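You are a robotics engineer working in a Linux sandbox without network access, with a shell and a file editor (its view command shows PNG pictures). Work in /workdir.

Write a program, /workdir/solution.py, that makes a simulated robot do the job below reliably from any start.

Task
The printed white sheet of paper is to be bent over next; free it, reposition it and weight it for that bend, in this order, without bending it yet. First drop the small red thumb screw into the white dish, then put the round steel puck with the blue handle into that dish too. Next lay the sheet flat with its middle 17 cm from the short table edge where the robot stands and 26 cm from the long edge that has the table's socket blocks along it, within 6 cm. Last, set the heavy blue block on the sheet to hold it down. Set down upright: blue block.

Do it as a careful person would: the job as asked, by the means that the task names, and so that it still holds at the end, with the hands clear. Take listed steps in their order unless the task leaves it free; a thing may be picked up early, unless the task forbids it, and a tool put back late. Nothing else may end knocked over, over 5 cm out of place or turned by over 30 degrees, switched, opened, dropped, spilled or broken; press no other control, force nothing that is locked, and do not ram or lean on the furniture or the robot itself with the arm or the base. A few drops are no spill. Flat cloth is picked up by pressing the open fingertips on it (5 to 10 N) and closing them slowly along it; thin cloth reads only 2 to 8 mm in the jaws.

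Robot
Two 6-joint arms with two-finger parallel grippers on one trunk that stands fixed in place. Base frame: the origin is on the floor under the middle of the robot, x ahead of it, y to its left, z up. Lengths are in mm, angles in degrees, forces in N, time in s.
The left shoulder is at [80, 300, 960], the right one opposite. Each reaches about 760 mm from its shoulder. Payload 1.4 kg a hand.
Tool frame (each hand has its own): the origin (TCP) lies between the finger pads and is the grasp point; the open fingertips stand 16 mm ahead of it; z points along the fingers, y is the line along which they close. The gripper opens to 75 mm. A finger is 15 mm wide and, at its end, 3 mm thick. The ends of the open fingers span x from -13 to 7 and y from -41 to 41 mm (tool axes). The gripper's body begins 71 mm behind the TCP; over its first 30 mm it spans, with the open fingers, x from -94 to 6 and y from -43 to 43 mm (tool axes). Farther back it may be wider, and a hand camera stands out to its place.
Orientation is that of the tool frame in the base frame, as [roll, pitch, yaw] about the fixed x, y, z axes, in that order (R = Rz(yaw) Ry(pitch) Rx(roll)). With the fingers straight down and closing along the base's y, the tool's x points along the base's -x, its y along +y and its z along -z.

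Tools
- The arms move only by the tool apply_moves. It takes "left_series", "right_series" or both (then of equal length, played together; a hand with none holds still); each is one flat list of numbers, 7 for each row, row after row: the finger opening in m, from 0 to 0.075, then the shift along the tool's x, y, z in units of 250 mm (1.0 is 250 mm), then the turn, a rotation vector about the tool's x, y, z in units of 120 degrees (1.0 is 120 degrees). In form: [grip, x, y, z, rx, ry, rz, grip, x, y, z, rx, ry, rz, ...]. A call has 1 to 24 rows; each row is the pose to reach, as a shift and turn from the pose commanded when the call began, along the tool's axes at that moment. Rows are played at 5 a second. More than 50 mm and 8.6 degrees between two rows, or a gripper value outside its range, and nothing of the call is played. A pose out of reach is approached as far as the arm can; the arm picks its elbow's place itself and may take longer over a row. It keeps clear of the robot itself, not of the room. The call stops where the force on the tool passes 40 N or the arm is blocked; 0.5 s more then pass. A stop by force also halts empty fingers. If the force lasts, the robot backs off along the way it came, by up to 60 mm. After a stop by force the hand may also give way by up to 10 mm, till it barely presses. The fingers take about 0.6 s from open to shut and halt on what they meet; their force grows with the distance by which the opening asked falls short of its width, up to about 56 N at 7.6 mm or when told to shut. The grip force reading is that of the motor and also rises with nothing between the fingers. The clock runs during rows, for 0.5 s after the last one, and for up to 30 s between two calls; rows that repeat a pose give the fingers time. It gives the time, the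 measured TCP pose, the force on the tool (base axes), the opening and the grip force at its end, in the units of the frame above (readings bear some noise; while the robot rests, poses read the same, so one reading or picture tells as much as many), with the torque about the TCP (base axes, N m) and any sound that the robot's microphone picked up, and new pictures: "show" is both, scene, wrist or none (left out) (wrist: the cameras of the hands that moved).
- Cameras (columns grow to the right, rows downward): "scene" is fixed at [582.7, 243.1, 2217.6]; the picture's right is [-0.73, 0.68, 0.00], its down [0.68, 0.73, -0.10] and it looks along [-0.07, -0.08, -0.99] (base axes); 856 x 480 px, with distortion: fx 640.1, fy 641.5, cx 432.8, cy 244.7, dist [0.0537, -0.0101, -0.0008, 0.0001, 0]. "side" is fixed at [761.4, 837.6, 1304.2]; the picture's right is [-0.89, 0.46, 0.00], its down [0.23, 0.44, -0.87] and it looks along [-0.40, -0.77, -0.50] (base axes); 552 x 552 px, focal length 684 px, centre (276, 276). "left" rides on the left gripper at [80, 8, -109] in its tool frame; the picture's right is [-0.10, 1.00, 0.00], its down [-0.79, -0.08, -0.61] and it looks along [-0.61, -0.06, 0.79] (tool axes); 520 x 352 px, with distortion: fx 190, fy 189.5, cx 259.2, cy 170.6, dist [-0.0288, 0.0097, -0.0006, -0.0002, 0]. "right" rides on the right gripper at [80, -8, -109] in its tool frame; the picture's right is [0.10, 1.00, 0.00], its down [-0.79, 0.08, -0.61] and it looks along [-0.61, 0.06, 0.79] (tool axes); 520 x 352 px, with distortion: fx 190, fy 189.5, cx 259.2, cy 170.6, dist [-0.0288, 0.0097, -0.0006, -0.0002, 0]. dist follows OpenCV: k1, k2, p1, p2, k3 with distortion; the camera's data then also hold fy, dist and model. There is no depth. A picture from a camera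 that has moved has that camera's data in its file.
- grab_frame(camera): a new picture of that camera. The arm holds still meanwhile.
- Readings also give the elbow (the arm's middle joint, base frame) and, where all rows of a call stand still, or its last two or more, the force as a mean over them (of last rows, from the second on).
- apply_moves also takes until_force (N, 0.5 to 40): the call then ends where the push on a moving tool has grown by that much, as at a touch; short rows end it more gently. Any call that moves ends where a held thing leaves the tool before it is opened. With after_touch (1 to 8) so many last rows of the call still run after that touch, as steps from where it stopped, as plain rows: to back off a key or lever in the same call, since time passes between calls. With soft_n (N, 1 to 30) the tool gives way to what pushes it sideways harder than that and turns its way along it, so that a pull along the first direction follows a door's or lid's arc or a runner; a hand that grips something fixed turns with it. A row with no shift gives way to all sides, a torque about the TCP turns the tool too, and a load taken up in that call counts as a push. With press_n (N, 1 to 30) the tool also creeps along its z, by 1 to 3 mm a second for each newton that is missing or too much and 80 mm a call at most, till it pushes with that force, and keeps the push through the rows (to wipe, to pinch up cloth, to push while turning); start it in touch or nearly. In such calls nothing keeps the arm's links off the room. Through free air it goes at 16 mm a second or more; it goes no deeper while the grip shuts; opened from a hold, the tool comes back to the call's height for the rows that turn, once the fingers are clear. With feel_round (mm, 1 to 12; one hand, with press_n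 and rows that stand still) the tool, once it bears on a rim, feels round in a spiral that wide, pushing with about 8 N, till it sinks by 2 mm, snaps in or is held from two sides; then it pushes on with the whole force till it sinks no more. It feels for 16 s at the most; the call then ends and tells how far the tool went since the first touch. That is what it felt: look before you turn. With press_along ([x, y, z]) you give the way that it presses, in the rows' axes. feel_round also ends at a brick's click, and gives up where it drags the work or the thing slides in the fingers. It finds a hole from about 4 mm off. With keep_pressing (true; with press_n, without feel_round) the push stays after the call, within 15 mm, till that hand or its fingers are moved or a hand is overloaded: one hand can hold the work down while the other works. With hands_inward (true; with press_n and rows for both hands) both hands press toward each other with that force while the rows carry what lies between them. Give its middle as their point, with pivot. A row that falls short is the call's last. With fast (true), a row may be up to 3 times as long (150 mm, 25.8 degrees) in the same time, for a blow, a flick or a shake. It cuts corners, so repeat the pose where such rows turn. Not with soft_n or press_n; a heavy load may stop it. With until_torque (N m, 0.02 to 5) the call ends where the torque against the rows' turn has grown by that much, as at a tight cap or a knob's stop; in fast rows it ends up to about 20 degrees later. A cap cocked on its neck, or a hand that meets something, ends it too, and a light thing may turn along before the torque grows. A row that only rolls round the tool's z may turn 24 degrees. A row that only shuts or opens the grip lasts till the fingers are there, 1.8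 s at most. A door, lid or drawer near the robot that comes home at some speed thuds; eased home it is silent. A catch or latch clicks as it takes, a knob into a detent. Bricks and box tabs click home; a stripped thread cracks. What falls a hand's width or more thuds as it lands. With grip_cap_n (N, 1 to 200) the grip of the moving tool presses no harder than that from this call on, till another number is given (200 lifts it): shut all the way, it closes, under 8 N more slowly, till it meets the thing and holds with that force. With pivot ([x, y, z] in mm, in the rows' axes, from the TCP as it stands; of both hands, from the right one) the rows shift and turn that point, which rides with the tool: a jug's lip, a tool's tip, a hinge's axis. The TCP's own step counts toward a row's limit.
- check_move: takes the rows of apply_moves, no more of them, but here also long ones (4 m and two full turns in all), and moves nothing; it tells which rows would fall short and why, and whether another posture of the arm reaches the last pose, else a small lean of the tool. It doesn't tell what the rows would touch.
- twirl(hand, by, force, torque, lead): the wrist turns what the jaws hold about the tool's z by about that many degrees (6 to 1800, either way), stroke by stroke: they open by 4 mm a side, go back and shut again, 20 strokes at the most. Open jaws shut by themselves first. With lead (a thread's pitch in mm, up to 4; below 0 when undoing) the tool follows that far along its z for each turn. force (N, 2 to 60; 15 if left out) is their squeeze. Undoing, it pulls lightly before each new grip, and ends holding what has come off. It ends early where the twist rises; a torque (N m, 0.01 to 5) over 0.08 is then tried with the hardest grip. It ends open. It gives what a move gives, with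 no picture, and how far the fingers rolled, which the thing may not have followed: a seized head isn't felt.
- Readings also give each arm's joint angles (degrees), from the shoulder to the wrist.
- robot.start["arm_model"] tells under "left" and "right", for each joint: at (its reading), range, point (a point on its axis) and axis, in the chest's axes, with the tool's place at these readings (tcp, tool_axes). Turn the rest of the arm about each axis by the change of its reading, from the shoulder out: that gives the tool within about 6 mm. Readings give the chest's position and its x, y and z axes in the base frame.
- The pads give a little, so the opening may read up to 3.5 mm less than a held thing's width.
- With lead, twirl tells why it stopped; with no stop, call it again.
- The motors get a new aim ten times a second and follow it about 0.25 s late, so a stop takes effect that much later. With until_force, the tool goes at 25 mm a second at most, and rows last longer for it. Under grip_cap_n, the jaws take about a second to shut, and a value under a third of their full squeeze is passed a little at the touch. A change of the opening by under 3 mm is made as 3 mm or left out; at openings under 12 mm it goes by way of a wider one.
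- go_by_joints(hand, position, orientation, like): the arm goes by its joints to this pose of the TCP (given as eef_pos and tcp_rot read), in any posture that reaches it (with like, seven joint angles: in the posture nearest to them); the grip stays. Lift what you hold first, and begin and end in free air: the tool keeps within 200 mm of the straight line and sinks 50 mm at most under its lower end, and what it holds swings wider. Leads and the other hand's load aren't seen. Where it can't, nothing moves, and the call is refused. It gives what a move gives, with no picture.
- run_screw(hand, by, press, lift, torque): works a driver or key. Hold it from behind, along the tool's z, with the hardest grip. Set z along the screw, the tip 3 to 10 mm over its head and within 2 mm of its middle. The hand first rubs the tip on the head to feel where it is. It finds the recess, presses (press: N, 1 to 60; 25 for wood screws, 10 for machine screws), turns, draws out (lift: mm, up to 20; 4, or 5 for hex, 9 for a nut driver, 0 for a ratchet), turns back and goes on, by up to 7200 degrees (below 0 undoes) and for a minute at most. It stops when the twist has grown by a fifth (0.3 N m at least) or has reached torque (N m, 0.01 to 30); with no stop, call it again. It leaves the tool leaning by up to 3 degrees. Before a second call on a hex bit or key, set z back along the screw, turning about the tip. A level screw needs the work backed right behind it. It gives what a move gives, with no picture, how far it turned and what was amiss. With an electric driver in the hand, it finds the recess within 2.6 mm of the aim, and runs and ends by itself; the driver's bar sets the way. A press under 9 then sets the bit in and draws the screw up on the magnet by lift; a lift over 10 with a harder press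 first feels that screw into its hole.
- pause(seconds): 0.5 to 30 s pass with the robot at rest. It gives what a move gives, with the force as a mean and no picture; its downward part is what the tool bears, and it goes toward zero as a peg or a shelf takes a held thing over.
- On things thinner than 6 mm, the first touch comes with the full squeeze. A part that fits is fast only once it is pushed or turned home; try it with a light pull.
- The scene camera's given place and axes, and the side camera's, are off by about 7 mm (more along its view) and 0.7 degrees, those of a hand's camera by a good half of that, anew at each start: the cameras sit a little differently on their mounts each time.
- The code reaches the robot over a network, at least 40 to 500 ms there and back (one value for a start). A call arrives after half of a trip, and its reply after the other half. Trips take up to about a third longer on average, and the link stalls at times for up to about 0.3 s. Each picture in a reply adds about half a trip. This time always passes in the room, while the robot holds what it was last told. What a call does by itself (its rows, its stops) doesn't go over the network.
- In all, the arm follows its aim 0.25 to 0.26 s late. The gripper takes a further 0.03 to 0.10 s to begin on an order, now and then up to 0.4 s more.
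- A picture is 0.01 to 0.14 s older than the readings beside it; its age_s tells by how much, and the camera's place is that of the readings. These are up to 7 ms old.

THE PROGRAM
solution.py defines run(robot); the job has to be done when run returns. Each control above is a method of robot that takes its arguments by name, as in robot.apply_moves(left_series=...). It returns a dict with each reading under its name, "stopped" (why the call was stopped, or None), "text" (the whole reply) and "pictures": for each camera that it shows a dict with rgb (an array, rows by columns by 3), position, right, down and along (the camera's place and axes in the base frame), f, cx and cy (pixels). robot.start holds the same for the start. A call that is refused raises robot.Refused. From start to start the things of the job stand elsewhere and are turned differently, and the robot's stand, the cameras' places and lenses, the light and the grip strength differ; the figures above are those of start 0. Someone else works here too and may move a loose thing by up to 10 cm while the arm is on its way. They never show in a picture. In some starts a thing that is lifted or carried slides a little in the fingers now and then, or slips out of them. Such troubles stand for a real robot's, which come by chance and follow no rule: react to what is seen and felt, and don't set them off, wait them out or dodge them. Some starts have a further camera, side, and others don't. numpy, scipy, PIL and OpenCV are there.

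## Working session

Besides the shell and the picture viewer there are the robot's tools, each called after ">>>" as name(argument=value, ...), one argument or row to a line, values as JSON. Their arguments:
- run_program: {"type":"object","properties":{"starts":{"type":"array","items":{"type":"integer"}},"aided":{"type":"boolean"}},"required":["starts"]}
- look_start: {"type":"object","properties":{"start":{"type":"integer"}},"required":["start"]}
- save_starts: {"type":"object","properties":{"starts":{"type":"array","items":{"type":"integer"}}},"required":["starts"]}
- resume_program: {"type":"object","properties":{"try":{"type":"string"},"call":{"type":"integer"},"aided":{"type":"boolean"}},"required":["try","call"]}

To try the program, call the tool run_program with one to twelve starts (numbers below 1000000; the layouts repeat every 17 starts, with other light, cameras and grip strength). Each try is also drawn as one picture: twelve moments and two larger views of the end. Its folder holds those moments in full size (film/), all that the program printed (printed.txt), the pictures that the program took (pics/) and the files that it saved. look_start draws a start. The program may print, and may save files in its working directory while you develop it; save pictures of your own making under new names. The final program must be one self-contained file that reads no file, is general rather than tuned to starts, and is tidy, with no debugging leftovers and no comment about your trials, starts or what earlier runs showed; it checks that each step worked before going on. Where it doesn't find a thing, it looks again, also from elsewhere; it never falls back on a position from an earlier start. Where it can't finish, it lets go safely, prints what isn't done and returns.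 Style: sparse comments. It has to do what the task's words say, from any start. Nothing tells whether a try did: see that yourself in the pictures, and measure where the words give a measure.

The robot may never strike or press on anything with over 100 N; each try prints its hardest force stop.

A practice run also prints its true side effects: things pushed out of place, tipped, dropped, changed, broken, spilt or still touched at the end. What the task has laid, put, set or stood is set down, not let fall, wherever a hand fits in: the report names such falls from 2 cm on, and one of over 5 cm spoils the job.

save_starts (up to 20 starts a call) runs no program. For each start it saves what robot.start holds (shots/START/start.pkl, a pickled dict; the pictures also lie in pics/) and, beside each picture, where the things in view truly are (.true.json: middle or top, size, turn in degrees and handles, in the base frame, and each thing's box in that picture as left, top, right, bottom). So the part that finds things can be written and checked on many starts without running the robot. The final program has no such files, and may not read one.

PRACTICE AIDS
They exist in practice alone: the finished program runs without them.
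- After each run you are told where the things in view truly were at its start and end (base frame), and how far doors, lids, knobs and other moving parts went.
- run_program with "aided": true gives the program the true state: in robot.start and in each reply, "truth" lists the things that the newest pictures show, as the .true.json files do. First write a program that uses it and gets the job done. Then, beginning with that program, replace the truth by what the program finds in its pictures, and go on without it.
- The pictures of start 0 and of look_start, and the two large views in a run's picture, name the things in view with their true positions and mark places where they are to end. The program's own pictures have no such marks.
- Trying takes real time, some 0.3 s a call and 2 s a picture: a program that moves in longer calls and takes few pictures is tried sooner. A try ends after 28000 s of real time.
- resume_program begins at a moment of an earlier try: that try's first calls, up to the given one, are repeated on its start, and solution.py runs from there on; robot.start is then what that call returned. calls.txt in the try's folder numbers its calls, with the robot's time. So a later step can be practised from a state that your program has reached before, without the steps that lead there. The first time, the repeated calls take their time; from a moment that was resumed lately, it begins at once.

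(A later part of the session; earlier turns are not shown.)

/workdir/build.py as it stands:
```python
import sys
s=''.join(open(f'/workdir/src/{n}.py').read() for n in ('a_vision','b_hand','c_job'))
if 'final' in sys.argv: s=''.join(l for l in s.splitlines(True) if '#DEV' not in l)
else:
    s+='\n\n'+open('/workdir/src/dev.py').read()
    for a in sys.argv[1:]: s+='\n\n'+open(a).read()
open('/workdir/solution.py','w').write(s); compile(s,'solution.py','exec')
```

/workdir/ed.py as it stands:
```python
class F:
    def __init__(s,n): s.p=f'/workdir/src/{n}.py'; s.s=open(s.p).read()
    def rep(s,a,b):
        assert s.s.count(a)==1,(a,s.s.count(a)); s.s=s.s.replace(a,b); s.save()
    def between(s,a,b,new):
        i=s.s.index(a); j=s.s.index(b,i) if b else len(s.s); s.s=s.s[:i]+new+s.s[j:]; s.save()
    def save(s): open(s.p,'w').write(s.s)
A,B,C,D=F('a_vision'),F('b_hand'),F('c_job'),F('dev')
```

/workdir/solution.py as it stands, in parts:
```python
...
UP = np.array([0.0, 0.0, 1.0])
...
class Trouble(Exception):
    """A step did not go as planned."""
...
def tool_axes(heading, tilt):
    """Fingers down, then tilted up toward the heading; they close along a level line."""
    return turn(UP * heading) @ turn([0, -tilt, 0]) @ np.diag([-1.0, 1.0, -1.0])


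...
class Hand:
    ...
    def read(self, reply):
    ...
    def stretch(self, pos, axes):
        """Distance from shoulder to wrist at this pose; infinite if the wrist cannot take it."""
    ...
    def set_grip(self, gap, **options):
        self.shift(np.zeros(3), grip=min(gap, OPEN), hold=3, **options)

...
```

>>> run_program(
  starts=[72,73,74,75,76,77,78,79,80,81,82,83],
  aided=true,
)

```text
start 72: the program ran to its end; ended at 229 s after 146 calls; force stops 0; side effects: none; picture: runs/025_start72/film.png
truly, at the start (base frame, mm): thumb screw middle [476.0, -46.0, 814.0], turned 128.0 degrees; porcelain dish middle [463.0, 220.0, 826.0], turned -177.0 degrees; polishing puck middle [534.0, 51.0, 825.0], turned 4.0 degrees; data sheet middle [550.0, -50.0, 800.0], its own corners [[478.0, -217.0, 800.0], [684.0, -173.0, 800.0], [622.0, 117.0, 801.0], [416.0, 73.0, 800.0]], 100% lying open; riser block middle [636.0, 267.0, 827.0], turned 124.0 degrees
truly, at the end (base frame, mm): thumb screw middle [478.0, 217.0, 818.0], turned 153.0 degrees; porcelain dish middle [462.0, 220.0, 826.0], turned -179.0 degrees; polishing puck middle [449.0, 224.0, 836.0], turned 22.0 degrees; data sheet middle [542.0, -235.0, 800.0], its own corners [[471.0, -402.0, 800.0], [676.0, -358.0, 800.0], [614.0, -68.0, 800.0], [409.0, -111.0, 800.0]], 100% lying open; riser block middle [544.0, -235.0, 828.0], turned 7.0 degrees
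truly, parts that move: first detector console store button slides from 0 (shut) to 3 (open) mm: -0 at the start, -0 to -0 on the way, -0 at the end; first detector console power switch turns from -7 (shut) to 7 (open) degrees: -7 at the start, -7 to -7 on the way, -7 at the end; first detector console clear button slides from 0 (shut) to 3 (open) mm: -0 at the start, -0 to -0 on the way, -0 at the end; first detector console lamp knob turns from 0 (shut) to 220 (open) degrees: 0 at the start, 0 to 0 on the way, 0 at the end; first detector console bias knob turns from 0 (shut) to 165 (open) degrees: 0 at the start, 0 to 0 on the way, 0 at the end; first detector console sensor knob turns from 0 (shut) to 165 (open) degrees: 0 at the start, 0 to 0 on the way, 0 at the end
Trouble: the block is not seen where it was
The job is done.

start 73: the program ran to its end; ended at 270 s after 169 calls; force stops 0; side effects: none; picture: runs/025_start73/film.png
truly, at the start (base frame, mm): thumb screw middle [596.0, 94.0, 814.0], turned 32.0 degrees; porcelain dish middle [493.0, 258.0, 826.0], turned 92.0 degrees; polishing puck middle [686.0, -95.0, 825.0], turned 73.0 degrees; data sheet middle [600.0, 0.0, 800.0], its own corners [[528.0, -167.0, 800.0], [734.0, -123.0, 800.0], [672.0, 167.0, 801.0], [466.0, 123.0, 800.0]], 100% lying open; riser block middle [713.0, 319.0, 827.0], turned 163.0 degrees
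truly, at the end (base frame, mm): thumb screw middle [510.0, 259.0, 818.0], turned 47.0 degrees; porcelain dish middle [493.0, 258.0, 826.0], turned 92.0 degrees; polishing puck middle [480.0, 260.0, 836.0], turned 116.0 degrees; data sheet middle [600.0, -192.0, 800.0], its own corners [[539.0, -363.0, 800.0], [741.0, -307.0, 800.0], [662.0, -21.0, 800.0], [459.0, -77.0, 800.0]], 100% lying open; riser block middle [597.0, -189.0, 828.0], turned 101.0 degrees
truly, parts that move: first detector console power switch turns from -7 (shut) to 7 (open) degrees: -7 at the start, -7 to -7 on the way, -7 at the end; first detector console store button slides from 0 (shut) to 3 (open) mm: -0 at the start, -0 to -0 on the way, -0 at the end; first detector console lamp knob turns from 0 (shut) to 220 (open) degrees: 0 at the start, 0 to 0 on the way, 0 at the end; first detector console clear button slides from 0 (shut) to 3 (open) mm: -0 at the start, -0 to -0 on the way, -0 at the end; first detector console bias knob turns from 0 (shut) to 165 (open) degrees: 0 at the start, 0 to 0 on the way, 0 at the end; first detector console sensor knob turns from 0 (shut) to 165 (open) degrees: 0 at the start, 0 to 0 on the way, 0 at the end
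The job is done.

start 74: the program ran to its end; ended at 226 s after 142 calls; force stops 0; side effects: none; picture: runs/025_start74/film.png
truly, at the start (base frame, mm): thumb screw middle [532.0, 105.0, 814.0], turned 48.0 degrees; porcelain dish middle [436.0, 301.0, 826.0], turned -172.0 degrees; polishing puck middle [467.0, -42.0, 825.0], turned -129.0 degrees; data sheet middle [550.0, -50.0, 800.0], its own corners [[478.0, -217.0, 800.0], [684.0, -173.0, 800.0], [622.0, 117.0, 801.0], [416.0, 73.0, 800.0]], 100% lying open; riser block middle [629.0, 291.0, 827.0], turned -19.0 degrees
truly, at the end (base frame, mm): thumb screw middle [453.0, 303.0, 818.0], turned 71.0 degrees; porcelain dish middle [436.0, 302.0, 826.0], turned -171.0 degrees; polishing puck middle [423.0, 303.0, 836.0], turned -89.0 degrees; data sheet middle [559.0, -239.0, 800.0], its own corners [[478.0, -402.0, 800.0], [686.0, -369.0, 800.0], [639.0, -76.0, 800.0], [432.0, -109.0, 800.0]], 100% lying open; riser block middle [560.0, -239.0, 828.0], turned -174.0 degrees
truly, parts that move: first detector console power switch turns from -7 (shut) to 7 (open) degrees: -7 at the start, -7 to -7 on the way, -7 at the end; first detector console store button slides from 0 (shut) to 3 (open) mm: -0 at the start, -0 to -0 on the way, -0 at the end; first detector console lamp knob turns from 0 (shut) to 220 (open) degrees: 0 at the start, 0 to 0 on the way, 0 at the end; first detector console clear button slides from 0 (shut) to 3 (open) mm: -0 at the start, -0 to -0 on the way, -0 at the end; first detector console bias knob turns from 0 (shut) to 165 (open) degrees: 0 at the start, 0 to 0 on the way, 0 at the end; first detector console sensor knob turns from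 0 (shut) to 165 (open) degrees: 0 at the start, 0 to 0 on the way, 0 at the end
Trouble: the block is not seen where it was
The job is done.

start 75: the program ran to its end; ended at 255 s after 158 calls; force stops 0; side effects: none; picture: runs/025_start75/film.png
truly, at the start (base frame, mm): thumb screw middle [509.0, -15.0, 814.0], turned 173.0 degrees; porcelain dish middle [487.0, 299.0, 826.0], turned -64.0 degrees; polishing puck middle [481.0, -97.0, 825.0], turned 92.0 degrees; data sheet middle [550.0, -50.0, 800.0], its own corners [[478.0, -217.0, 800.0], [684.0, -173.0, 800.0], [622.0, 117.0, 800.0], [416.0, 73.0, 800.0]], 100% lying open; riser block middle [668.0, 151.0, 827.0], turned -97.0 degrees
truly, at the end (base frame, mm): thumb screw middle [505.0, 300.0, 818.0], turned -155.0 degrees; porcelain dish middle [489.0, 299.0, 826.0], turned -64.0 degrees; polishing puck middle [475.0, 301.0, 834.0], turned 137.0 degrees; data sheet middle [553.0, -247.0, 800.0], its own corners [[481.0, -414.0, 800.0], [686.0, -371.0, 800.0], [626.0, -80.0, 800.0], [421.0, -123.0, 800.0]], 100% lying open; riser block middle [553.0, -246.0, 828.0], turned -174.0 degrees
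truly, parts that move: first detector console power switch turns from -7 (shut) to 7 (open) degrees: -7 at the start, -7 to -7 on the way, -7 at the end; first detector console store button slides from 0 (shut) to 3 (open) mm: -0 at the start, -0 to -0 on the way, -0 at the end; first detector console lamp knob turns from 0 (shut) to 220 (open) degrees: 0 at the start, 0 to 0 on the way, 0 at the end; first detector console clear button slides from 0 (shut) to 3 (open) mm: -0 at the start, -0 to -0 on the way, -0 at the end; first detector console bias knob turns from 0 (shut) to 165 (open) degrees: 0 at the start, 0 to 0 on the way, 0 at the end; first detector console sensor knob turns from 0 (shut) to 165 (open) degrees: 0 at the start, 0 to 0 on the way, 0 at the end
Trouble: the block is not in the fingers
Trouble: stopped in row 1 (left hand): the held thing left the tool; the commanded pose is now the measured one
The job is done.

start 76: the program ran to its end; ended at 224 s after 141 calls; force stops 0; side effects: none; picture: runs/025_start76/film.png
truly, at the start (base frame, mm): thumb screw middle [523.0, -36.0, 814.0], turned 7.0 degrees; porcelain dish middle [457.0, 314.0, 826.0], turned -59.0 degrees; polishing puck middle [646.0, 76.0, 825.0], turned -61.0 degrees; data sheet middle [550.0, 0.0, 800.0], its own corners [[478.0, -167.0, 800.0], [684.0, -123.0, 800.0], [622.0, 167.0, 800.0], [416.0, 123.0, 800.0]], 100% lying open; riser block middle [619.0, 357.0, 827.0], turned -151.0 degrees
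truly, at the end (base frame, mm): thumb screw middle [479.0, 316.0, 818.0], turned 45.0 degrees; porcelain dish middle [463.0, 314.0, 826.0], turned -60.0 degrees; polishing puck middle [450.0, 315.0, 836.0], turned -39.0 degrees; data sheet middle [554.0, -192.0, 800.0], its own corners [[482.0, -359.0, 800.0], [688.0, -315.0, 800.0], [625.0, -25.0, 800.0], [420.0, -69.0, 800.0]], 100% lying open; riser block middle [554.0, -189.0, 828.0], turned 102.0 degrees
truly, parts that move: first detector console clear button slides from 0 (shut) to 3 (open) mm: -0 at the start, -0 to -0 on the way, -0 at the end; first detector console store button slides from 0 (shut) to 3 (open) mm: -0 at the start, -0 to -0 on the way, -0 at the end; first detector console power switch turns from -7 (shut) to 7 (open) degrees: -7 at the start, -7 to -7 on the way, -7 at the end; first detector console bias knob turns from 0 (shut) to 165 (open) degrees: 0 at the start, 0 to 0 on the way, 0 at the end; first detector console lamp knob turns from 0 (shut) to 220 (open) degrees: 0 at the start, 0 to 0 on the way, 0 at the end
The job is done.

start 77: the program ran to its end; ended at 238 s after 139 calls; force stops 0; side effects: none; picture: runs/025_start77/film.png
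truly, at the start (base frame, mm): thumb screw middle [637.0, 146.0, 814.0], turned -50.0 degrees; porcelain dish middle [484.0, 266.0, 826.0], turned -43.0 degrees; polishing puck middle [579.0, -29.0, 825.0], turned -46.0 degrees; data sheet middle [600.0, 0.0, 800.0], its own corners [[528.0, -167.0, 800.0], [734.0, -123.0, 800.0], [672.0, 167.0, 800.0], [466.0, 123.0, 800.0]], 100% lying open; riser block middle [625.0, 308.0, 827.0], turned 131.0 degrees
truly, at the end (base frame, mm): thumb screw middle [507.0, 265.0, 818.0], turned -31.0 degrees; porcelain dish middle [490.0, 266.0, 826.0], turned -44.0 degrees; polishing puck middle [477.0, 267.0, 836.0], turned -20.0 degrees; data sheet middle [598.0, -191.0, 800.0], its own corners [[529.0, -359.0, 800.0], [733.0, -313.0, 800.0], [668.0, -23.0, 800.0], [463.0, -69.0, 800.0]], 100% lying open; riser block middle [596.0, -191.0, 828.0], turned 10.0 degrees
truly, parts that move: first detector console power switch turns from -7 (shut) to 7 (open) degrees: -7 at the start, -7 to -7 on the way, -7 at the end; first detector console lamp knob turns from 0 (shut) to 220 (open) degrees: 0 at the start, 0 to 0 on the way, 0 at the end; first detector console store button slides from 0 (shut) to 3 (open) mm: -0 at the start, -0 to -0 on the way, -0 at the end; first detector console clear button slides from 0 (shut) to 3 (open) mm: -0 at the start, -0 to -0 on the way, -0 at the end; first detector console bias knob turns from 0 (shut) to 165 (open) degrees: 0 at the start, 0 to 0 on the way, 0 at the end; first detector console sensor knob turns from 0 (shut) to 165 (open) degrees: 0 at the start, 0 to 0 on the way, 0 at the end
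The job is done.

start 78: the program ran to its end; ended at 315 s after 173 calls; force stops 0; side effects: none; picture: runs/025_start78/film.png
truly, at the start (base frame, mm): thumb screw middle [479.0, -109.0, 814.0], turned 104.0 degrees; porcelain dish middle [440.0, 204.0, 826.0], turned 78.0 degrees; polishing puck middle [642.0, -124.0, 825.0], turned 122.0 degrees; data sheet middle [550.0, -50.0, 800.0], its own corners [[478.0, -217.0, 800.0], [684.0, -173.0, 800.0], [622.0, 117.0, 800.0], [416.0, 73.0, 800.0]], 100% lying open; riser block middle [601.0, 199.0, 827.0], turned 76.0 degrees
truly, at the end (base frame, mm): thumb screw middle [462.0, 200.0, 818.0], turned 140.0 degrees; porcelain dish middle [446.0, 203.0, 826.0], turned 78.0 degrees; polishing puck middle [432.0, 203.0, 834.0], turned 156.0 degrees; data sheet middle [548.0, -236.0, 800.0], its own corners [[480.0, -405.0, 800.0], [684.0, -357.0, 800.0], [616.0, -68.0, 800.0], [412.0, -116.0, 800.0]], 100% lying open; riser block middle [548.0, -234.0, 828.0], turned 6.0 degrees
truly, parts that move: first detector console clear button slides from 0 (shut) to 3 (open) mm: -0 at the start, -0 to -0 on the way, -0 at the end; first detector console store button slides from 0 (shut) to 3 (open) mm: -0 at the start, -0 to -0 on the way, -0 at the end; first detector console power switch turns from -7 (shut) to 7 (open) degrees: -7 at the start, -7 to -7 on the way, -7 at the end; first detector console bias knob turns from 0 (shut) to 165 (open) degrees: 0 at the start, 0 to 0 on the way, 0 at the end; first detector console sensor knob turns from 0 (shut) to 165 (open) degrees: 0 at the start, 0 to 0 on the way, 0 at the end; first detector console lamp knob turns from 0 (shut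) to 220 (open) degrees: 0 at the start, 0 to 0 on the way, 0 at the end
Trouble: the block is not seen where it was
The job is done.

start 79: the program ran to its end; ended at 314 s after 183 calls; force stops 0; side effects: none; picture: runs/025_start79/film.png
truly, at the start (base frame, mm): thumb screw middle [532.0, -21.0, 814.0], turned 150.0 degrees; porcelain dish middle [567.0, 338.0, 826.0], turned -175.0 degrees; polishing puck middle [576.0, -131.0, 825.0], turned 28.0 degrees; data sheet middle [600.0, 0.0, 800.0], its own corners [[528.0, -167.0, 800.0], [734.0, -123.0, 800.0], [672.0, 167.0, 800.0], [466.0, 123.0, 800.0]], 100% lying open; riser block middle [669.0, 287.0, 827.0], turned -95.0 degrees
truly, at the end (base frame, mm): thumb screw middle [584.0, 341.0, 818.0], turned -151.0 degrees; porcelain dish middle [567.0, 338.0, 826.0], turned -174.0 degrees; polishing puck middle [554.0, 337.0, 836.0], turned 79.0 degrees; data sheet middle [605.0, -190.0, 800.0], its own corners [[539.0, -359.0, 800.0], [742.0, -309.0, 800.0], [671.0, -21.0, 800.0], [467.0, -71.0, 800.0]], 100% lying open; riser block middle [600.0, -193.0, 828.0], turned -168.0 degrees
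truly, parts that move: first detector console power switch turns from -7 (shut) to 7 (open) degrees: -7 at the start, -7 to -7 on the way, -7 at the end; first detector console store button slides from 0 (shut) to 3 (open) mm: -0 at the start, -0 to -0 on the way, -0 at the end; first detector console clear button slides from 0 (shut) to 3 (open) mm: -0 at the start, -0 to -0 on the way, -0 at the end; first detector console bias knob turns from 0 (shut) to 165 (open) degrees: 0 at the start, 0 to 0 on the way, 0 at the end; first detector console sensor knob turns from 0 (shut) to 165 (open) degrees: 0 at the start, 0 to 0 on the way, 0 at the end; first detector console lamp knob turns from 0 (shut) to 220 (open) degrees: 0 at the start, 0 to 0 on the way, 0 at the end
The job is done.

start 80: the program ran to its end; ended at 258 s after 140 calls; force stops 0; side effects: none; picture: runs/025_start80/film.png
truly, at the start (base frame, mm): thumb screw middle [436.0, 4.0, 814.0], turned 35.0 degrees; porcelain dish middle [505.0, 337.0, 826.0], turned 6.0 degrees; polishing puck middle [577.0, -8.0, 825.0], turned -67.0 degrees; data sheet middle [550.0, 0.0, 800.0], its own corners [[478.0, -167.0, 800.0], [684.0, -123.0, 800.0], [622.0, 167.0, 800.0], [416.0, 123.0, 800.0]], 100% lying open; riser block middle [497.0, 205.0, 827.0], turned -20.0 degrees
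truly, at the end (base frame, mm): thumb screw middle [522.0, 340.0, 819.0], turned 74.0 degrees; porcelain dish middle [505.0, 337.0, 826.0], turned 6.0 degrees; polishing puck middle [492.0, 336.0, 834.0], turned -35.0 degrees; data sheet middle [553.0, -184.0, 800.0], its own corners [[472.0, -347.0, 800.0], [679.0, -316.0, 800.0], [635.0, -22.0, 800.0], [428.0, -53.0, 800.0]], 100% lying open; riser block middle [553.0, -180.0, 828.0], turned -77.0 degrees
truly, parts that move: first detector console store button slides from 0 (shut) to 3 (open) mm: -0 at the start, -0 to -0 on the way, -0 at the end; first detector console power switch turns from -7 (shut) to 7 (open) degrees: -7 at the start, -7 to -7 on the way, -7 at the end; first detector console clear button slides from 0 (shut) to 3 (open) mm: -0 at the start, -0 to -0 on the way, -0 at the end; first detector console lamp knob turns from 0 (shut) to 220 (open) degrees: 0 at the start, 0 to 0 on the way, 0 at the end; first detector console bias knob turns from 0 (shut) to 165 (open) degrees: 0 at the start, 0 to 0 on the way, 0 at the end; first detector console sensor knob turns from 0 (shut) to 165 (open) degrees: 0 at the start, 0 to 0 on the way, 0 at the end
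The job is done.

start 81: the program ran to its end; ended at 250 s after 148 calls; force stops 0; side effects: none; picture: runs/025_start81/film.png
truly, at the start (base frame, mm): thumb screw middle [607.0, 30.0, 814.0], turned -173.0 degrees; porcelain dish middle [436.0, 236.0, 826.0], turned -172.0 degrees; polishing puck middle [593.0, -103.0, 825.0], turned -147.0 degrees; data sheet middle [550.0, 0.0, 800.0], its own corners [[478.0, -167.0, 800.0], [684.0, -123.0, 800.0], [622.0, 167.0, 800.0], [416.0, 123.0, 800.0]], 100% lying open; riser block middle [584.0, 250.0, 827.0], turned -70.0 degrees
truly, at the end (base frame, mm): thumb screw middle [474.0, 233.0, 818.0], turned -172.0 degrees; porcelain dish middle [457.0, 234.0, 826.0], turned -175.0 degrees; polishing puck middle [444.0, 238.0, 834.0], turned -88.0 degrees; data sheet middle [559.0, -190.0, 800.0], its own corners [[482.0, -355.0, 800.0], [688.0, -318.0, 800.0], [636.0, -26.0, 800.0], [430.0, -63.0, 800.0]], 100% lying open; riser block middle [558.0, -187.0, 828.0], turned -168.0 degrees
truly, parts that move: first detector console power switch turns from -7 (shut) to 7 (open) degrees: -7 at the start, -7 to -7 on the way, -7 at the end; first detector console store button slides from 0 (shut) to 3 (open) mm: -0 at the start, -0 to -0 on the way, -0 at the end; first detector console clear button slides from 0 (shut) to 3 (open) mm: -0 at the start, -0 to -0 on the way, -0 at the end; first detector console lamp knob turns from 0 (shut) to 220 (open) degrees: 0 at the start, 0 to 0 on the way, 0 at the end; first detector console bias knob turns from 0 (shut) to 165 (open) degrees: 0 at the start, 0 to 0 on the way, 0 at the end; first detector console sensor knob turns from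 0 (shut) to 165 (open) degrees: 0 at the start, 0 to 0 on the way, 0 at the end
Trouble: stopped in row 10 (right hand): the held thing left the tool; the commanded pose is now the measured one
Trouble: stopped in row 16 (left hand): the held thing left the tool; the commanded pose is now the measured one
The job is done.

start 82: the program ran to its end; ended at 285 s after 144 calls; force stops 0; side effects: none; picture: runs/025_start82/film.png
truly, at the start (base frame, mm): thumb screw middle [523.0, 104.0, 814.0], turned -172.0 degrees; porcelain dish middle [451.0, 286.0, 826.0], turned 173.0 degrees; polishing puck middle [596.0, 18.0, 825.0], turned 40.0 degrees; data sheet middle [550.0, 0.0, 800.0], its own corners [[478.0, -167.0, 800.0], [684.0, -123.0, 800.0], [622.0, 167.0, 800.0], [416.0, 123.0, 800.0]], 100% lying open; riser block middle [552.0, 341.0, 827.0], turned -104.0 degrees
truly, at the end (base frame, mm): thumb screw middle [467.0, 285.0, 818.0], turned -156.0 degrees; porcelain dish middle [450.0, 286.0, 826.0], turned 173.0 degrees; polishing puck middle [436.0, 287.0, 834.0], turned 67.0 degrees; data sheet middle [556.0, -184.0, 800.0], its own corners [[484.0, -351.0, 800.0], [689.0, -307.0, 800.0], [627.0, -17.0, 800.0], [422.0, -61.0, 800.0]], 100% lying open; riser block middle [555.0, -181.0, 828.0], turned -167.0 degrees
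truly, parts that move: first detector console clear button slides from 0 (shut) to 3 (open) mm: -0 at the start, -0 to -0 on the way, -0 at the end; first detector console power switch turns from -7 (shut) to 7 (open) degrees: -7 at the start, -7 to -7 on the way, -7 at the end; first detector console lamp knob turns from 0 (shut) to 220 (open) degrees: 0 at the start, 0 to 0 on the way, 0 at the end; first detector console bias knob turns from 0 (shut) to 165 (open) degrees: 0 at the start, 0 to 0 on the way, 0 at the end; first detector console store button slides from 0 (shut) to 3 (open) mm: -0 at the start, -0 to -0 on the way, -0 at the end; first detector console sensor knob turns from 0 (shut) to 165 (open) degrees: 0 at the start, 0 to 0 on the way, 0 at the end
The job is done.

start 83: the program ran to its end; ended at 230 s after 144 calls; force stops 0; side effects: none; picture: runs/025_start83/film.png
truly, at the start (base frame, mm): thumb screw middle [566.0, 83.0, 814.0], turned -133.0 degrees; porcelain dish middle [466.0, 339.0, 826.0], turned -179.0 degrees; polishing puck middle [528.0, 147.0, 825.0], turned -124.0 degrees; data sheet middle [550.0, 0.0, 800.0], its own corners [[478.0, -167.0, 800.0], [684.0, -123.0, 800.0], [622.0, 167.0, 801.0], [416.0, 123.0, 800.0]], 100% lying open; riser block middle [637.0, 226.0, 827.0], turned -150.0 degrees
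truly, at the end (base frame, mm): thumb screw middle [483.0, 343.0, 818.0], turned -90.0 degrees; porcelain dish middle [466.0, 339.0, 826.0], turned -178.0 degrees; polishing puck middle [453.0, 339.0, 836.0], turned -101.0 degrees; data sheet middle [559.0, -189.0, 800.0], its own corners [[490.0, -358.0, 800.0], [695.0, -310.0, 800.0], [627.0, -21.0, 800.0], [422.0, -69.0, 800.0]], 100% lying open; riser block middle [559.0, -190.0, 828.0], turned -168.0 degrees
truly, parts that move: first detector console clear button slides from 0 (shut) to 3 (open) mm: -0 at the start, -0 to -0 on the way, -0 at the end; first detector console power switch turns from -7 (shut) to 7 (open) degrees: -7 at the start, -7 to -7 on the way, -7 at the end; first detector console store button slides from 0 (shut) to 3 (open) mm: -0 at the start, -0 to -0 on the way, -0 at the end; first detector console lamp knob turns from 0 (shut) to 220 (open) degrees: 0 at the start, 0 to 0 on the way, 0 at the end; first detector console bias knob turns from 0 (shut) to 165 (open) degrees: 0 at the start, 0 to 0 on the way, 0 at the end; first detector console sensor knob turns from 0 (shut) to 165 (open) degrees: 0 at the start, 0 to 0 on the way, 0 at the end
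The job is done.
```

```bash
cd /workdir && grep -n "dish \[\|PICK\|TROUBLE" runs/025_start81/log.txt | cut -c1-110 | head -14; awk '/CARRY screw/{c++} c>=1' runs/025_start81/log.txt | head -26 | cut -c1-150; echo; grep -B14 -A3 "TROUBLE" runs/025_start75/log.txt | cut -c1-170
```

```text
15:   [66.5 16.1] dish [435.1 235.9 851.] err [-0.9 -0.1] z [800. 852.] tilt 0
20:PICK screw left -26.25243254839961 38 3.9137283668032854
42:   [100.2 12.6] dish [437.8 237.4 851.] err [1.8 1.4] z [800. 852.] tilt 0
45:   [90.2 14.9] dish [437.8 237.7 851.] err [1.8 1.7] z [800. 852.] tilt 0
61:   [67.5 16.8] dish [443.6 235.2 851.] err [-0.4 0.2] z [800. 852.] tilt 0
66:PICK puck right 20.318863014551077 28 0.8999999999999999
88:TROUBLE stopped in row 10 (right hand): the held thing left the tool; the commanded pose is now the measure
95:   [67.6 15.5] dish [443.6 235.2 851.] err [-0.4 0.2] z [800. 852.] tilt 0
100:PICK puck left -34.95476808498162 24 0.3
122:   [65.6 16.6] dish [444.1 236.3 851.] err [0.1 1.3] z [800. 852.] tilt 0
125:   [59.1 17.4] dish [443.2 236.3 851.] err [-0.8 1.3] z [800. 852.] tilt 0
139:   [59.9 15.6] dish [456.7 233.7 851.] err [-0.3 -0.3] z [800. 852.] tilt 0
161:   [60.1 15.9] dish [456.8 233.7 851.] err [-0.2 -0.3] z [800. 852.] tilt 0
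166:PICK block left 18.350611887817287 24 3.145616902162019
   CARRY screw 0 [23 28 28 28 28 28 28 28 28 28 28 29 51 72 94 94 94 94 94 94 94]
20 l t37 dp [-197.6 211. 70.9] pos [410.5 234.8 935.1] lag [2.3 -4.4 -4.7] 0.2 tilt 40.4 Fz 0.1 g 4.7 el 126
21 look p8 (46, 157) OK err [-1.9 -0.9 1.2 -0.9 -0.3 -0.2] innov [-0.5 -3.5 3.5 -0.3 -0.1 -0.4] m 95
   [100.2 12.6] dish [437.8 237.4 851.] err [1.8 1.4] z [800. 852.] tilt 0
22 l t39 dp [23.9 6.8 -19.8] pos [426.5 239.5 917.2] lag [-5.1 -3. -6.2] 0.6 tilt 38.6 Fz -0.2 g 4.7 el 124
23 look p9 (43, 161) OK err [-2.1 0.2 1.2 -0.9 -0.3 -0.1] innov [-0.2 1. -0.1 -0.1 -0. 0.1] m 95
   [90.2 14.9] dish [437.8 237.7 851.] err [1.8 1.7] z [800. 852.] tilt 0
24 l t41 dp [13.1 -3.1 -22.4] pos [442.8 237.6 899.4] lag [-1.7 -2.9 -1.6] 0.2 tilt 39.6 Fz 1.2 g 4.7 el 124
25 l t42 dp [1.2 -1. -24.7] pos [445.8 236.7 876.] lag [0.1 -2.8 -0.4] 0.4 tilt 39.7 Fz 0.9 g 4.7 el 127
26 l t44 dp [3.3 -1. -23.3] pos [451.3 236. 854.1] lag [2.3 -2.6 1.] 0.7 tilt 39.5 Fz 2.3 g 4.7 el 128
27 l t45 dp [0. 0. -5.] pos [450.4 236.5 847.9] lag [1.4 -2.1 -0.2] 0.4 tilt 39.2 Fz 1.7 g 4.7 el 128
28 l t46 dp [0.4 -0.2 -5.] pos [451.2 236. 844.2] lag [1.7 -2.3 1.] 0.3 tilt 39.4 Fz 3.1 g 4.7 el 128
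29 l t47 dp [0. 0. -5.] pos [451. 235.4 838.4] lag [1.5 -2.9 0.2] 0.2 tilt 39.4 Fz 5.1 g 4.7 el 129
30 l t48 dp [0.1 0.3 -5.] pos [454.8 235.2 838.4] lag [5.1 -3.5 5.2] 1.1 tilt 40.4 Fz 4.8 g 4.7 el 129
31 l t49 dp [-1.8 0.4 -5.] pos [456.1 234.7 836.7] lag [8.2 -4.5 8.5] 2.5 tilt 40.9 Fz 5.0 g 4.7 el 129
32 l t50 dp [8.2 -4.4 8.5] pos [457.6 233.4 838.1] lag [1.5 -1.4 1.4] 0.4 tilt 41.3 Fz 2.6 g 4.7 el 129
   AT RELEASE screw [461.2 232.8 807.5] err [-1.8 -1.2] z [808. 837.] tilt 3
34 l t52 dp [0. 0. 0.] pos [458.5 233.5 838.4] lag [2.4 -1.3 1.7] 0.6 tilt 41.5 Fz 2.7 g 20.7 el 129
35 l t55 dp [-13.1 2.2 70.] pos [440.9 235.1 895.4] lag [-2.2 -1.7 -11.2] 0.7 tilt 40.2 Fz -2.2 g 20.7 el 126
36 l t58 dp [-162.2 325.3 44.6] pos [283.2 558.8 944.5] lag [3.6 -2.6 5.2] 0.6 tilt 15.9 Fz -2.9 g 20.7 el 100
37 SCENE p11 449
   92.96572 sheet [551.7 -0.4 800.] yaw 12 err [1.7 -0.4] z 0 tilt None
   [67.5 16.8] dish [443.6 235.2 851.] err [-0.4 0.2] z [800. 852.] tilt 0
   screw [459.5 234.5 809.5] IN err [0.5 0.5] z [804. 832.] tilt 0
   puck [593. -102.8 830.5] mis 0.2 err [0. 0.2] z [800. 850.] tilt 0
   block [584.2 250.7 822.] yaw 109 mis 0.6 err [0.2 0.7] z [800. 855.] tilt 0 -70.0

   rise 22 miss [-1.1 4.7 0.2] plan -7 40 6
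92 l t150 dp [1.5 4.5 0.5] pos [652.1 150.9 849.8] lag [2.5 -3.1 13.8] 0.8 tilt 40.3 Fz 2.6 g 74.8 el 61
   p25 steer (129, 135) [-1. -1.6 -1.7] [0.5 0.4 1.1] fill 0.90 vis 1.00
   rise 22 miss [0. 3.9 -1.2] plan -7 40 6
94 l t152 dp [11.1 2.6 -14.1] pos [661.3 152.9 835.4] lag [1.1 -2.3 14.1] 0.9 tilt 40.1 Fz 0.9 g 74.8 el 58
   p26 steer (105, 134) [-0.6 -0. -1.] [0.4 0.3 1.1] fill 0.91 vis 1.00
   rise 7 miss [-0.9 -0.7 1.4] plan -7 40 6
96 l t153 dp [6.9 -1.5 -7.5] pos [669. 152.3 829.4] lag [1.9 -1.6 15.3] 0.9 tilt 40.0 Fz 0.8 g 74.8 el 54
   rise 0 miss [1.5 -0.7 0.5] plan -7 40 6
97 l t155 dp [0. 0. 0.] pos [669.5 151.7 829.2] lag [0.5 -0.7 -0.2] 0.9 tilt 40.0 Fz 0.9 g 50.0 el 53
98 l t157 dp [46.1 -10.7 79.3] pos [678.7 149.7 834.1] lag [-36.5 8.1 -74.4] 12.1 tilt 41.4 Fz -7.3 g 50.0 el 50
99 l t159 dp [-9.2 2. 23.1] pos [670.1 151.8 842.4] lag [-35.6 8.1 -89.6] 13.3 tilt 38.8 Fz -12.2 g 50.0 el 48
100 l t160 dp [-0.6 -0.1 14.8] pos [668.9 151.9 843.3] lag [-36.1 8.4 -103.4] 14.3 tilt 39.0 Fz -12.3 g 50.0 el 49
101 l t162 dp [0.5 -0.2 13.8] pos [697.8 144.2 924.2] lag [-8.6 1.3 -34.6] 4.1 tilt 50.2 Fz -2.7 g 40.5 el 45
TROUBLE the block is not in the fingers
   AT RELEASE block [703.4 142.8 895.6] yaw 0 err [38.4 -7.2] z [800. 855.] tilt 0 -97.0
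103 l t164 dp [0. 0. 0.] pos [705.4 142.2 947.] lag [-1.3 -0.6 -11.4] 0.6 tilt 53.7 Fz 0.8 g 65.5 el 44
104 l t166 dp [-16. 2.3 66.8] pos [690.4 145.5 1010.1] lag [0.1 0.2 -15.] 0.5 tilt 53.8 Fz -1.2 g 65.5 el 33
--
   p33 steer (118, 128) [-0.8 -1.3 -1.8] [0.4 0.3 1.] fill 0.91 vis 1.00
   rise 7 miss [-0.1 3.2 -1.5] plan -7 40 5
117 l t185 dp [4.9 2.6 -5.8] pos [663.9 152.9 829.1] lag [-2.6 -0.4 13.4] 0.4 tilt 39.9 Fz -0.3 g 74.5 el 57
   rise 0 miss [-0.9 -1.4 2.2] plan -7 40 5
118 l t187 dp [0. 0. 0.] pos [664. 152. 829.4] lag [0.1 -0.9 0.3] 0.5 tilt 39.9 Fz 0.9 g 50.0 el 56
119 l t189 dp [46.3 -10.9 78.6] pos [676.3 149.6 834.] lag [-34. 7.7 -73.5] 12.2 tilt 41.6 Fz -7.3 g 50.0 el 53
120 l t191 dp [-12.4 2.4 23.4] pos [668.3 150.6 835.8] lag [-29.4 6.2 -95.4] 12.5 tilt 39.6 Fz -11.6 g 50.0 el 52
121 l t193 dp [-4.3 1.4 21.6] pos [659.3 153.8 847.8] lag [-33.8 7.9 -105.3] 14.9 tilt 37.5 Fz -13.0 g 50.0 el 51
122 l t194 dp [4.7 -1.8 9.6] pos [664.1 151.4 857.7] lag [-33.8 7.3 -104.7] 15.4 tilt 39.4 Fz -10.7 g 50.0 el 51
   CARRY block 0 [28 28 28 28 28 28 28 28 28 28 28 28 28 28 28 28 28 28]
123 l t198 dp [-204.4 -162. -0.3] pos [467.9 10.3 882.2] lag [-26.5 24.1 -78.4] 13.9 tilt 41.2 Fz -10.3 g 50.0 el 101
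124 l t199 dp [-3.2 -9.1 -20.8] pos [465.6 3.5 877.7] lag [-25.7 26.2 -62.1] 12.1 tilt 41.6 Fz -7.1 g 50.0 el 102
125 l t201 dp [-0.6 -1.8 -38.3] pos [479.9 -11.8 862.2] lag [-11.3 13.3 -38.7] 5.8 tilt 46.2 Fz -3.1 g 50.5 el 103
126 l t202 dp [0. 0. -5.] pos [490.1 -18.8 878.6] lag [-1.4 6.5 -16.9] 2.3 tilt 49.7 Fz -0.1 g 0.0 el 102 stopped in row 1 (left hand): the held thing left the tool; the 
TROUBLE stopped in row 1 (left hand): the held thing left the tool; the commanded pose is now the measured one
   AT RELEASE block [497.3 -24. 850.2] yaw 0 err [31.3 -28.] z [800. 855.] tilt 0 -128.0
128 l t204 dp [0. 0. 0.] pos [490. -18.4 878.3] lag [-0.1 0.4 -0.3] 0.1 tilt 49.6 Fz -1.1 g 25.0 el 102
129 l t206 dp [-12.3 9. 68.] pos [476.9 -8.9 937.2] lag [-0.5 0.5 -9.3] 0.9 tilt 48.8 Fz -2.1 g 25.0 el 99
```

```bash
cd /workdir && sed -n 114,142p runs/025_start81/log.txt | cut -c1-150; cat > dm.py <<'E'
import glob,re,sys,numpy as np
out=[]
for f in sorted(sum([glob.glob(f'/workdir/runs/{p}*/log.txt') for p in sys.argv[1:]],[])):
    P=[]
    for l in open(f):
        m=re.search(r'dish \[([-\d.]+) ([-\d.]+) [\d.]+\] err \[([-\d.]+) ([-\d.]+)\]',l)
        if m: v=list(map(float,m.groups())); P.append([v[0]-v[2],v[1]-v[3]])
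    out.append(round(float(np.linalg.norm(np.array(P[-1])-P[0]))))
print(sorted(out))
E
python3 dm.py 017 021 025
```

```text
65 l t106 dp [4.9 -3.1 -4.] pos [488.2 -0.3 835.8] lag [-1.9 -1. 12.2] 0.7 tilt 23.8 Fz -0.3 g 49.9 el 66
   rise 0 miss [-0.6 0.1 1.2] plan -35 24 0
66 l t109 dp [0. 0. 0.] pos [491.2 -3. 836.7] lag [3. -2.7 0.9] 1.0 tilt 24.6 Fz -0.1 g 21.1 el 66
67 l t111 dp [7.2 -5. 12.5] pos [493.6 -6.9 839.3] lag [-1.8 -1.6 -9.1] 0.9 tilt 25.4 Fz -1.8 g 21.1 el 65
68 l t112 dp [-2.4 3.9 25.5] pos [489.8 -3.2 857.5] lag [-3.1 -1.8 -16.3] 1.4 tilt 24.1 Fz -2.7 g 21.1 el 63
   CARRY puck 0 [21 28 28 28 28 28 28 28 28 30 52 73 94 94 94 94 94 94 94]
69 l t116 dp [-74.9 244.2 73.2] pos [421.2 239. 935.9] lag [3.2 -3.4 -10.7] 0.8 tilt 25.4 Fz -0.4 g 21.1 el 107
70 look p22 (63, 162) OK err [-2. -1.9 0.9 -1. -0.3 0.] innov [-1.2 -3. 1.7 -0.2 -0.1 -0.] m 95
   [65.6 16.6] dish [444.1 236.3 851.] err [0.1 1.3] z [800. 852.] tilt 0
71 l t118 dp [22.8 0.7 -12.8] pos [436.4 238.2 928.6] lag [-3.2 -2.1 -6.9] 0.5 tilt 24.8 Fz -2.0 g 21.1 el 103
72 look p23 (69, 179) OK err [-2.2 -2. 0.7 -0.9 -0.4 0.2] innov [-0.2 -0.2 -0.3 0.1 -0.1 0.1] m 95
   [59.1 17.4] dish [443.2 236.3 851.] err [-0.8 1.3] z [800. 852.] tilt 0
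73 l t120 dp [-1.1 -0.9 -27.6] pos [440.7 236.5 905.2] lag [2.3 -2.7 -2.4] 0.2 tilt 25.1 Fz 1.6 g 21.1 el 106
74 l t122 dp [-11.2 1. -24.5] pos [433.7 237.6 884.1] lag [6.5 -2.6 0.9] 1.0 tilt 25.4 Fz 4.5 g 21.1 el 112
75 l t124 dp [-10.4 0.3 -25.4] pos [432.9 237. 881.2] lag [16.1 -3.4 23.3] 4.6 tilt 28.2 Fz 12.9 g 21.1 el 116
76 l t125 dp [0. 0. -5.] pos [430.3 236.6 859.] lag [13.5 -3.7 6.2] 3.2 tilt 26.8 Fz 4.8 g 21.1 el 117
77 l t126 dp [1.3 0.1 -5.] pos [430.5 236.6 858.9] lag [12.4 -3.9 11.] 2.6 tilt 27.6 Fz 8.8 g 20.7 el 118
78 l t127 dp [1.2 0.1 -5.] pos [431.2 237.3 858.3] lag [11.9 -3.3 15.5] 2.5 tilt 28.1 Fz 12.2 g 20.7 el 119
79 l t128 dp [11.9 -3.3 15.5] pos [431.5 236.9 859.] lag [0.3 -0.4 0.6] 0.4 tilt 28.2 Fz 4.1 g 20.7 el 119
   AT RELEASE puck [436.8 236.3 822.5] err [-7.2 -1.7] z [802. 866.] tilt 19
81 l t131 dp [0. 0. 0.] pos [431.7 237.4 859.6] lag [0.5 0.1 1.2] 0.3 tilt 28.2 Fz 0.6 g 36.7 el 119
82 l t134 dp [-9.3 1.5 72.6] pos [423.8 237.2 918.5] lag [2. -1.6 -12.4] 0.4 tilt 27.8 Fz -2.7 g 36.7 el 112
83 l t137 dp [-145.2 323.1 21.5] pos [285.1 559.4 945.6] lag [5.7 -2.2 5.8] 1.2 tilt 15.8 Fz -2.8 g 36.7 el 99
84 SCENE p25 446
   93.04329 sheet [547.5 4.8 800.] yaw 12 err [-0.5 1.8] z 0 tilt None
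   [59.9 15.6] dish [456.7 233.7 851.] err [-0.3 -0.3] z [800. 852.] tilt 0
   screw [477.5 230.3 809.5] IN err [3.5 -2.7] z [804. 833.] tilt 2
   puck [441.7 240.3 834.5] IN err [-2.3 2.3] z [802. 866.] tilt 19
   block [584.4 250.7 822.] yaw 108 mis 0.6 err [0.4 0.7] z [800. 855.] tilt 0 -70.0
[0, 0, 0, 0, 0, 0, 0, 0, 0, 0, 1, 1, 1, 1, 1, 1, 1, 1, 1, 2, 2, 2, 3, 5, 5, 5, 5, 6, 6, 6, 7, 7, 8, 10, 14, 21]
```

```bash
cd /workdir && python3 build.py final && wc -l solution.py && awk 'length>120{print FILENAME":"FNR": "length": "$0}' solution.py; grep -n "dev\|DEV\|dlog\|truth\|open(" solution.py; python3 -m pyflakes solution.py 2>&1 | head; python3 - <<'E'
import ast,re
s=open('/workdir/solution.py').read(); t=ast.parse(s)
names=set()
for n in ast.walk(t):
    if isinstance(n,(ast.FunctionDef,ast.ClassDef)): names.add(n.name)
    if isinstance(n,ast.Name) and isinstance(n.ctx,ast.Store): names.add(n.id)
    if isinstance(n,ast.Attribute) and isinstance(n.ctx,ast.Store): names.add(n.attr)
    if isinstance(n,ast.alias): names.add(n.asname or n.name)
    if isinstance(n,ast.arg): names.add(n.arg)
print([n for n in names if len(re.findall(r'\b'+n+r'\b',s))<2])
E
sed -n '/def put_aside/,$p' solution.py
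```

```text
1261 solution.py
solution.py:523: 126:         for axis, point, angle in zip(self.model["axis"], self.joints, reply[f"{self.side}_joint angles"] - self.model["at"]):
solution.py:1189: 124:                      if all(hand.stretch(end + 16 * UP, tool_axes(heading, tilt)) < 480 for end in (spot, spot + way))), 44)
python3.13: No module named pyflakes
[]
    def put_aside(self, name):
        grasp = self.easiest_grasp(name)
        self.pick(name, grasp)
        self.set_down(grasp.hand, self.free_spot(name))

    def pinch_dish(self, away):
        """Take hold of the rim, on the side that lies more in this direction."""
        dish = self.things["dish"]
        hand = self.engage(self.nearest_hand(dish.pos))
        heading = bearing(dish.pos - hand.base)
        axes = tool_axes(heading, 28)
        aside = np.copysign(DISH_RADIUS - 3, axes[:, 1] @ away) * axes[:, 1]
        hand.move((at_height(dish.pos - 50 * ahead(heading), TRAVEL_HEIGHT), axes), grip=OPEN, pace=40)
        for rise in (55, 25, 0, 0):
            if rise:
                dish = self.sight(hand, "dish")
            hand.move((dish.pos + aside + rise * UP, axes), grip=28, pace=14)
        hand.mark_slack()
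        hand.set_grip(0, grip_cap_n=8)
        return hand

    def shift_dish(self):
        """Slide the dish a little way toward where it has the most room."""
        start = at_height(self.things["dish"].pos, 0)
        ways = np.c_[circle(24) * DISH_SHIFT, np.zeros(24)]
        obstacles = self.obstacles("dish", *(name for name, thing in self.things.items() if thing and thing.in_dish))
        room = np.minimum(clearance(start + ways, obstacles), (start + ways)[:, 0] - self.edges[NEAR] + 25)
        way = ways[room.argmax()]
        self.pinch_dish(way).shift(way, pace=8)

    def make_room(self, name):
        """Move the thing's nearest neighbour away; False if that one has been moved already."""
        others = [other for other in ("dish", "puck", "block")
                  if other != name and self.things[other] and not self.things[other].in_dish]
        neighbour = min(others, key=lambda other: norm((self.things[other].pos - self.things[name].pos)[:2]))
        if neighbour in self.shifted:
            return False
        if neighbour == "dish":
            self.shift_dish()
        else:
            self.put_aside(neighbour)
        self.shifted.add(neighbour)
        return True

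    def take(self, name, hand):
        """Pick the thing up with this hand; False if it first had to be freed or brought nearer."""
        grasp, easiest = self.plan_grasp(hand, name), self.easiest_grasp(name)
        if easiest.room < 5 and self.make_room(name):
            return False
        awkward = grasp.tilt > 42 or grasp.cost > easiest.cost + 20
        if awkward and norm(self.free_spot(name) - self.things[name].pos) > 60 or grasp.room < 5 <= easiest.room:
            self.put_aside(name)
            return False
        self.pick(name, grasp)
        return True

    def recover(self):
        """Put back what is still held, open the fingers and withdraw."""
        for hand in self.hands:
            with suppress(Trouble, self.robot.Refused):
                if hand.load and self.holds(hand) and hand.load.aloft:
                    self.set_down(hand, hand.load.origin)
            with suppress(Trouble, self.robot.Refused):
                if hand.load and self.holds(hand):
                    hand.lower(hand.foot[2] - TABLE_Z + 20)
                    hand.relax()
            with suppress(Trouble, self.robot.Refused):
                if hand.load:
                    self.let_go(hand)
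                hand.park()

    # ------------------------------------------------------------ the steps

    def put_in_dish(self, name):
        """The screw goes to the far side of the floor, and the puck beside its upright stem."""
        hand = self.nearest_hand(self.things["dish"].pos)
        if not self.take(name, hand):
            return
        dish, screw = self.things["dish"], self.things["screw"]
        outward = ahead(bearing(dish.pos - hand.base))
        aside = 14 * outward
        if name == "puck":
            away = (dish.pos - screw.pos) * [1, 1, 0] - outward
            aside = 17 * away / norm(away)
        self.carry(hand, dish.pos + (20 + SLIDE) * UP - 25 * outward)
        gap, slant = 18, UP - aside / 60
        for rise in (66, 42):
            foot = at_height(self.sight(hand, "dish").pos + aside, DISH_FLOOR)
            hand.move(self.carrying_pose(hand, foot + gap * UP + rise * slant), pace=12)
        self.bring_down(hand, foot, gap, slant)
        self.let_go(hand)

    def place_sheet(self):
        """Press the fingertips on the sheet ahead of its middle and draw it along, flat."""
        sheet, block = self.things["sheet"], self.need("block")
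        if self.off_sheets_way(block.pos) < (42 if self.slides else 20):
            return self.put_aside("block")
        hand, way = self.engage(self.nearest_hand(self.goal)), self.goal - sheet.pos
        if off_sheet(self.things["dish"].pos, sheet) < DISH_FOOT:  # or it would ride along
            self.pinch_dish(-way)
        line = sheet.pos + np.arange(0, 100, 5)[:, None] * way / norm(way)
        spot = line[off_sheet(line, sheet) < -50][-1]
        spot -= ahead(bearing(spot - hand.base)) * max(norm((spot - hand.base)[:2]) - 600, 0)
        heading = bearing(spot + way / 2 - hand.base)
        tilt = next((tilt for tilt in range(16, 44, 2)
                     if all(hand.stretch(end + 16 * UP, tool_axes(heading, tilt)) < 480 for end in (spot, spot + way))), 44)
        axes = tool_axes(heading, tilt)
        touch = spot - axes @ [12, 0, 16]
        hand.move((at_height(touch - 50 * ahead(heading), TRAVEL_HEIGHT), axes), grip=OPEN, pace=40)
        seen = self.find(hand.look(self.grid), "sheet", sheet.pos, 120)
        if seen and norm(seen.pos - sheet.pos) > 40:
            raise Trouble("the sheet has moved")
        for rise in (40, 10):
            hand.move((touch + rise * UP, axes), grip=36, pace=14)
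        hand.mark_slack()
        if not hand.lower(30):
            raise Trouble("the fingertips did not meet the sheet")
        end = hand.pos + way - 10 * ahead(heading), hand.axes  # the tips creep outward as they let go
        hand.exert(-4 * UP)
        self.slides += 1
        self.hints["sheet"] = self.goal
        for _ in range(2):
            if norm(end[0] - hand.pos) > 8:
                hand.move(end, pace=10)
        hand.relax()
        hand.exert(3 * UP)
        hand.shift(40 * UP, pace=12)

    def weight_sheet(self):
        sheet = self.things["sheet"]
        hand = self.nearest_hand(sheet.pos)
        if self.take("block", hand):
            self.set_down(hand, sheet.pos)

    def advance(self):
        """See how far the job has got; gives the first step that does not hold yet, if any."""
        self.survey()
        dish = self.need("dish")
        for self.done, name in enumerate(("screw", "puck")):
            thing = self.need(name)
            thing.in_dish |= norm((thing.pos - dish.pos)[:2]) < DISH_RADIUS - 14
            if not thing.in_dish:
                return partial(self.put_in_dish, name)
        self.done = 2
        sheet, block = self.need("sheet"), self.need("block")
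        weighted = off_sheet(block.pos, sheet) < -50
        if norm(sheet.pos - self.goal) > (45 if weighted else 28):
            return self.place_sheet
        self.done = 3
        if not weighted:
            return self.weight_sheet
        if block.tipped:
            raise Trouble("the block is not upright")
        self.done = 4
        return None


def run(robot):
    job = Job(robot)
    views = job.tie_to_grid()
    failures = 0
    for rounds_left in reversed(range(30)):
        try:
            if len(job.edges) < len(EDGES):
                job.find_edges(views)
            step = job.advance()
            if not step or not rounds_left:
                break
            step()
            failures = 0
        except (Trouble, robot.Refused) as trouble:
            print(f"Trouble: {trouble}")
            job.recover()
            failures += 1
            if failures == 8:
                break
    job.recover()
    print("Not done: " + "; ".join(STEPS[job.done:]) if STEPS[job.done:] else "The job is done.")
```

```bash
cd /workdir && python3 - <<'E'
from ed import *
B.rep('''        for axis, point, angle in zip(self.model["axis"], self.joints, reply[f"{self.side}_joint angles"] - self.model["at"]):
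''','''        angles = reply[f"{self.side}_joint angles"] - self.model["at"]
        for axis, point, angle in zip(self.model["axis"], self.joints, angles):
''')
C.rep('''        tilt = next((tilt for tilt in range(16, 44, 2)
                     if all(hand.stretch(end + 16 * UP, tool_axes(heading, tilt)) < 480 for end in (spot, spot + way))), 44)
        axes = tool_axes(heading, tilt)
''','''        for tilt in range(16, 45, 2):
            axes = tool_axes(heading, tilt)
            if all(hand.stretch(place + 16 * UP, axes) < 480 for place in (spot, spot + way)):
                break
''')
C.rep('''        hand.set_grip(0, grip_cap_n=8)
''','''        hand.set_grip(0, grip_cap_n=8)
        if hand.gap < 1:
            raise Trouble("the dish's rim is not in the fingers")
''')
E
python3 build.py final; awk 'length>120' solution.py; md5sum solution.py; cp solution.py final_v1.py
```

```text
57318d11373347d975070c107c0b22c7  solution.py
```

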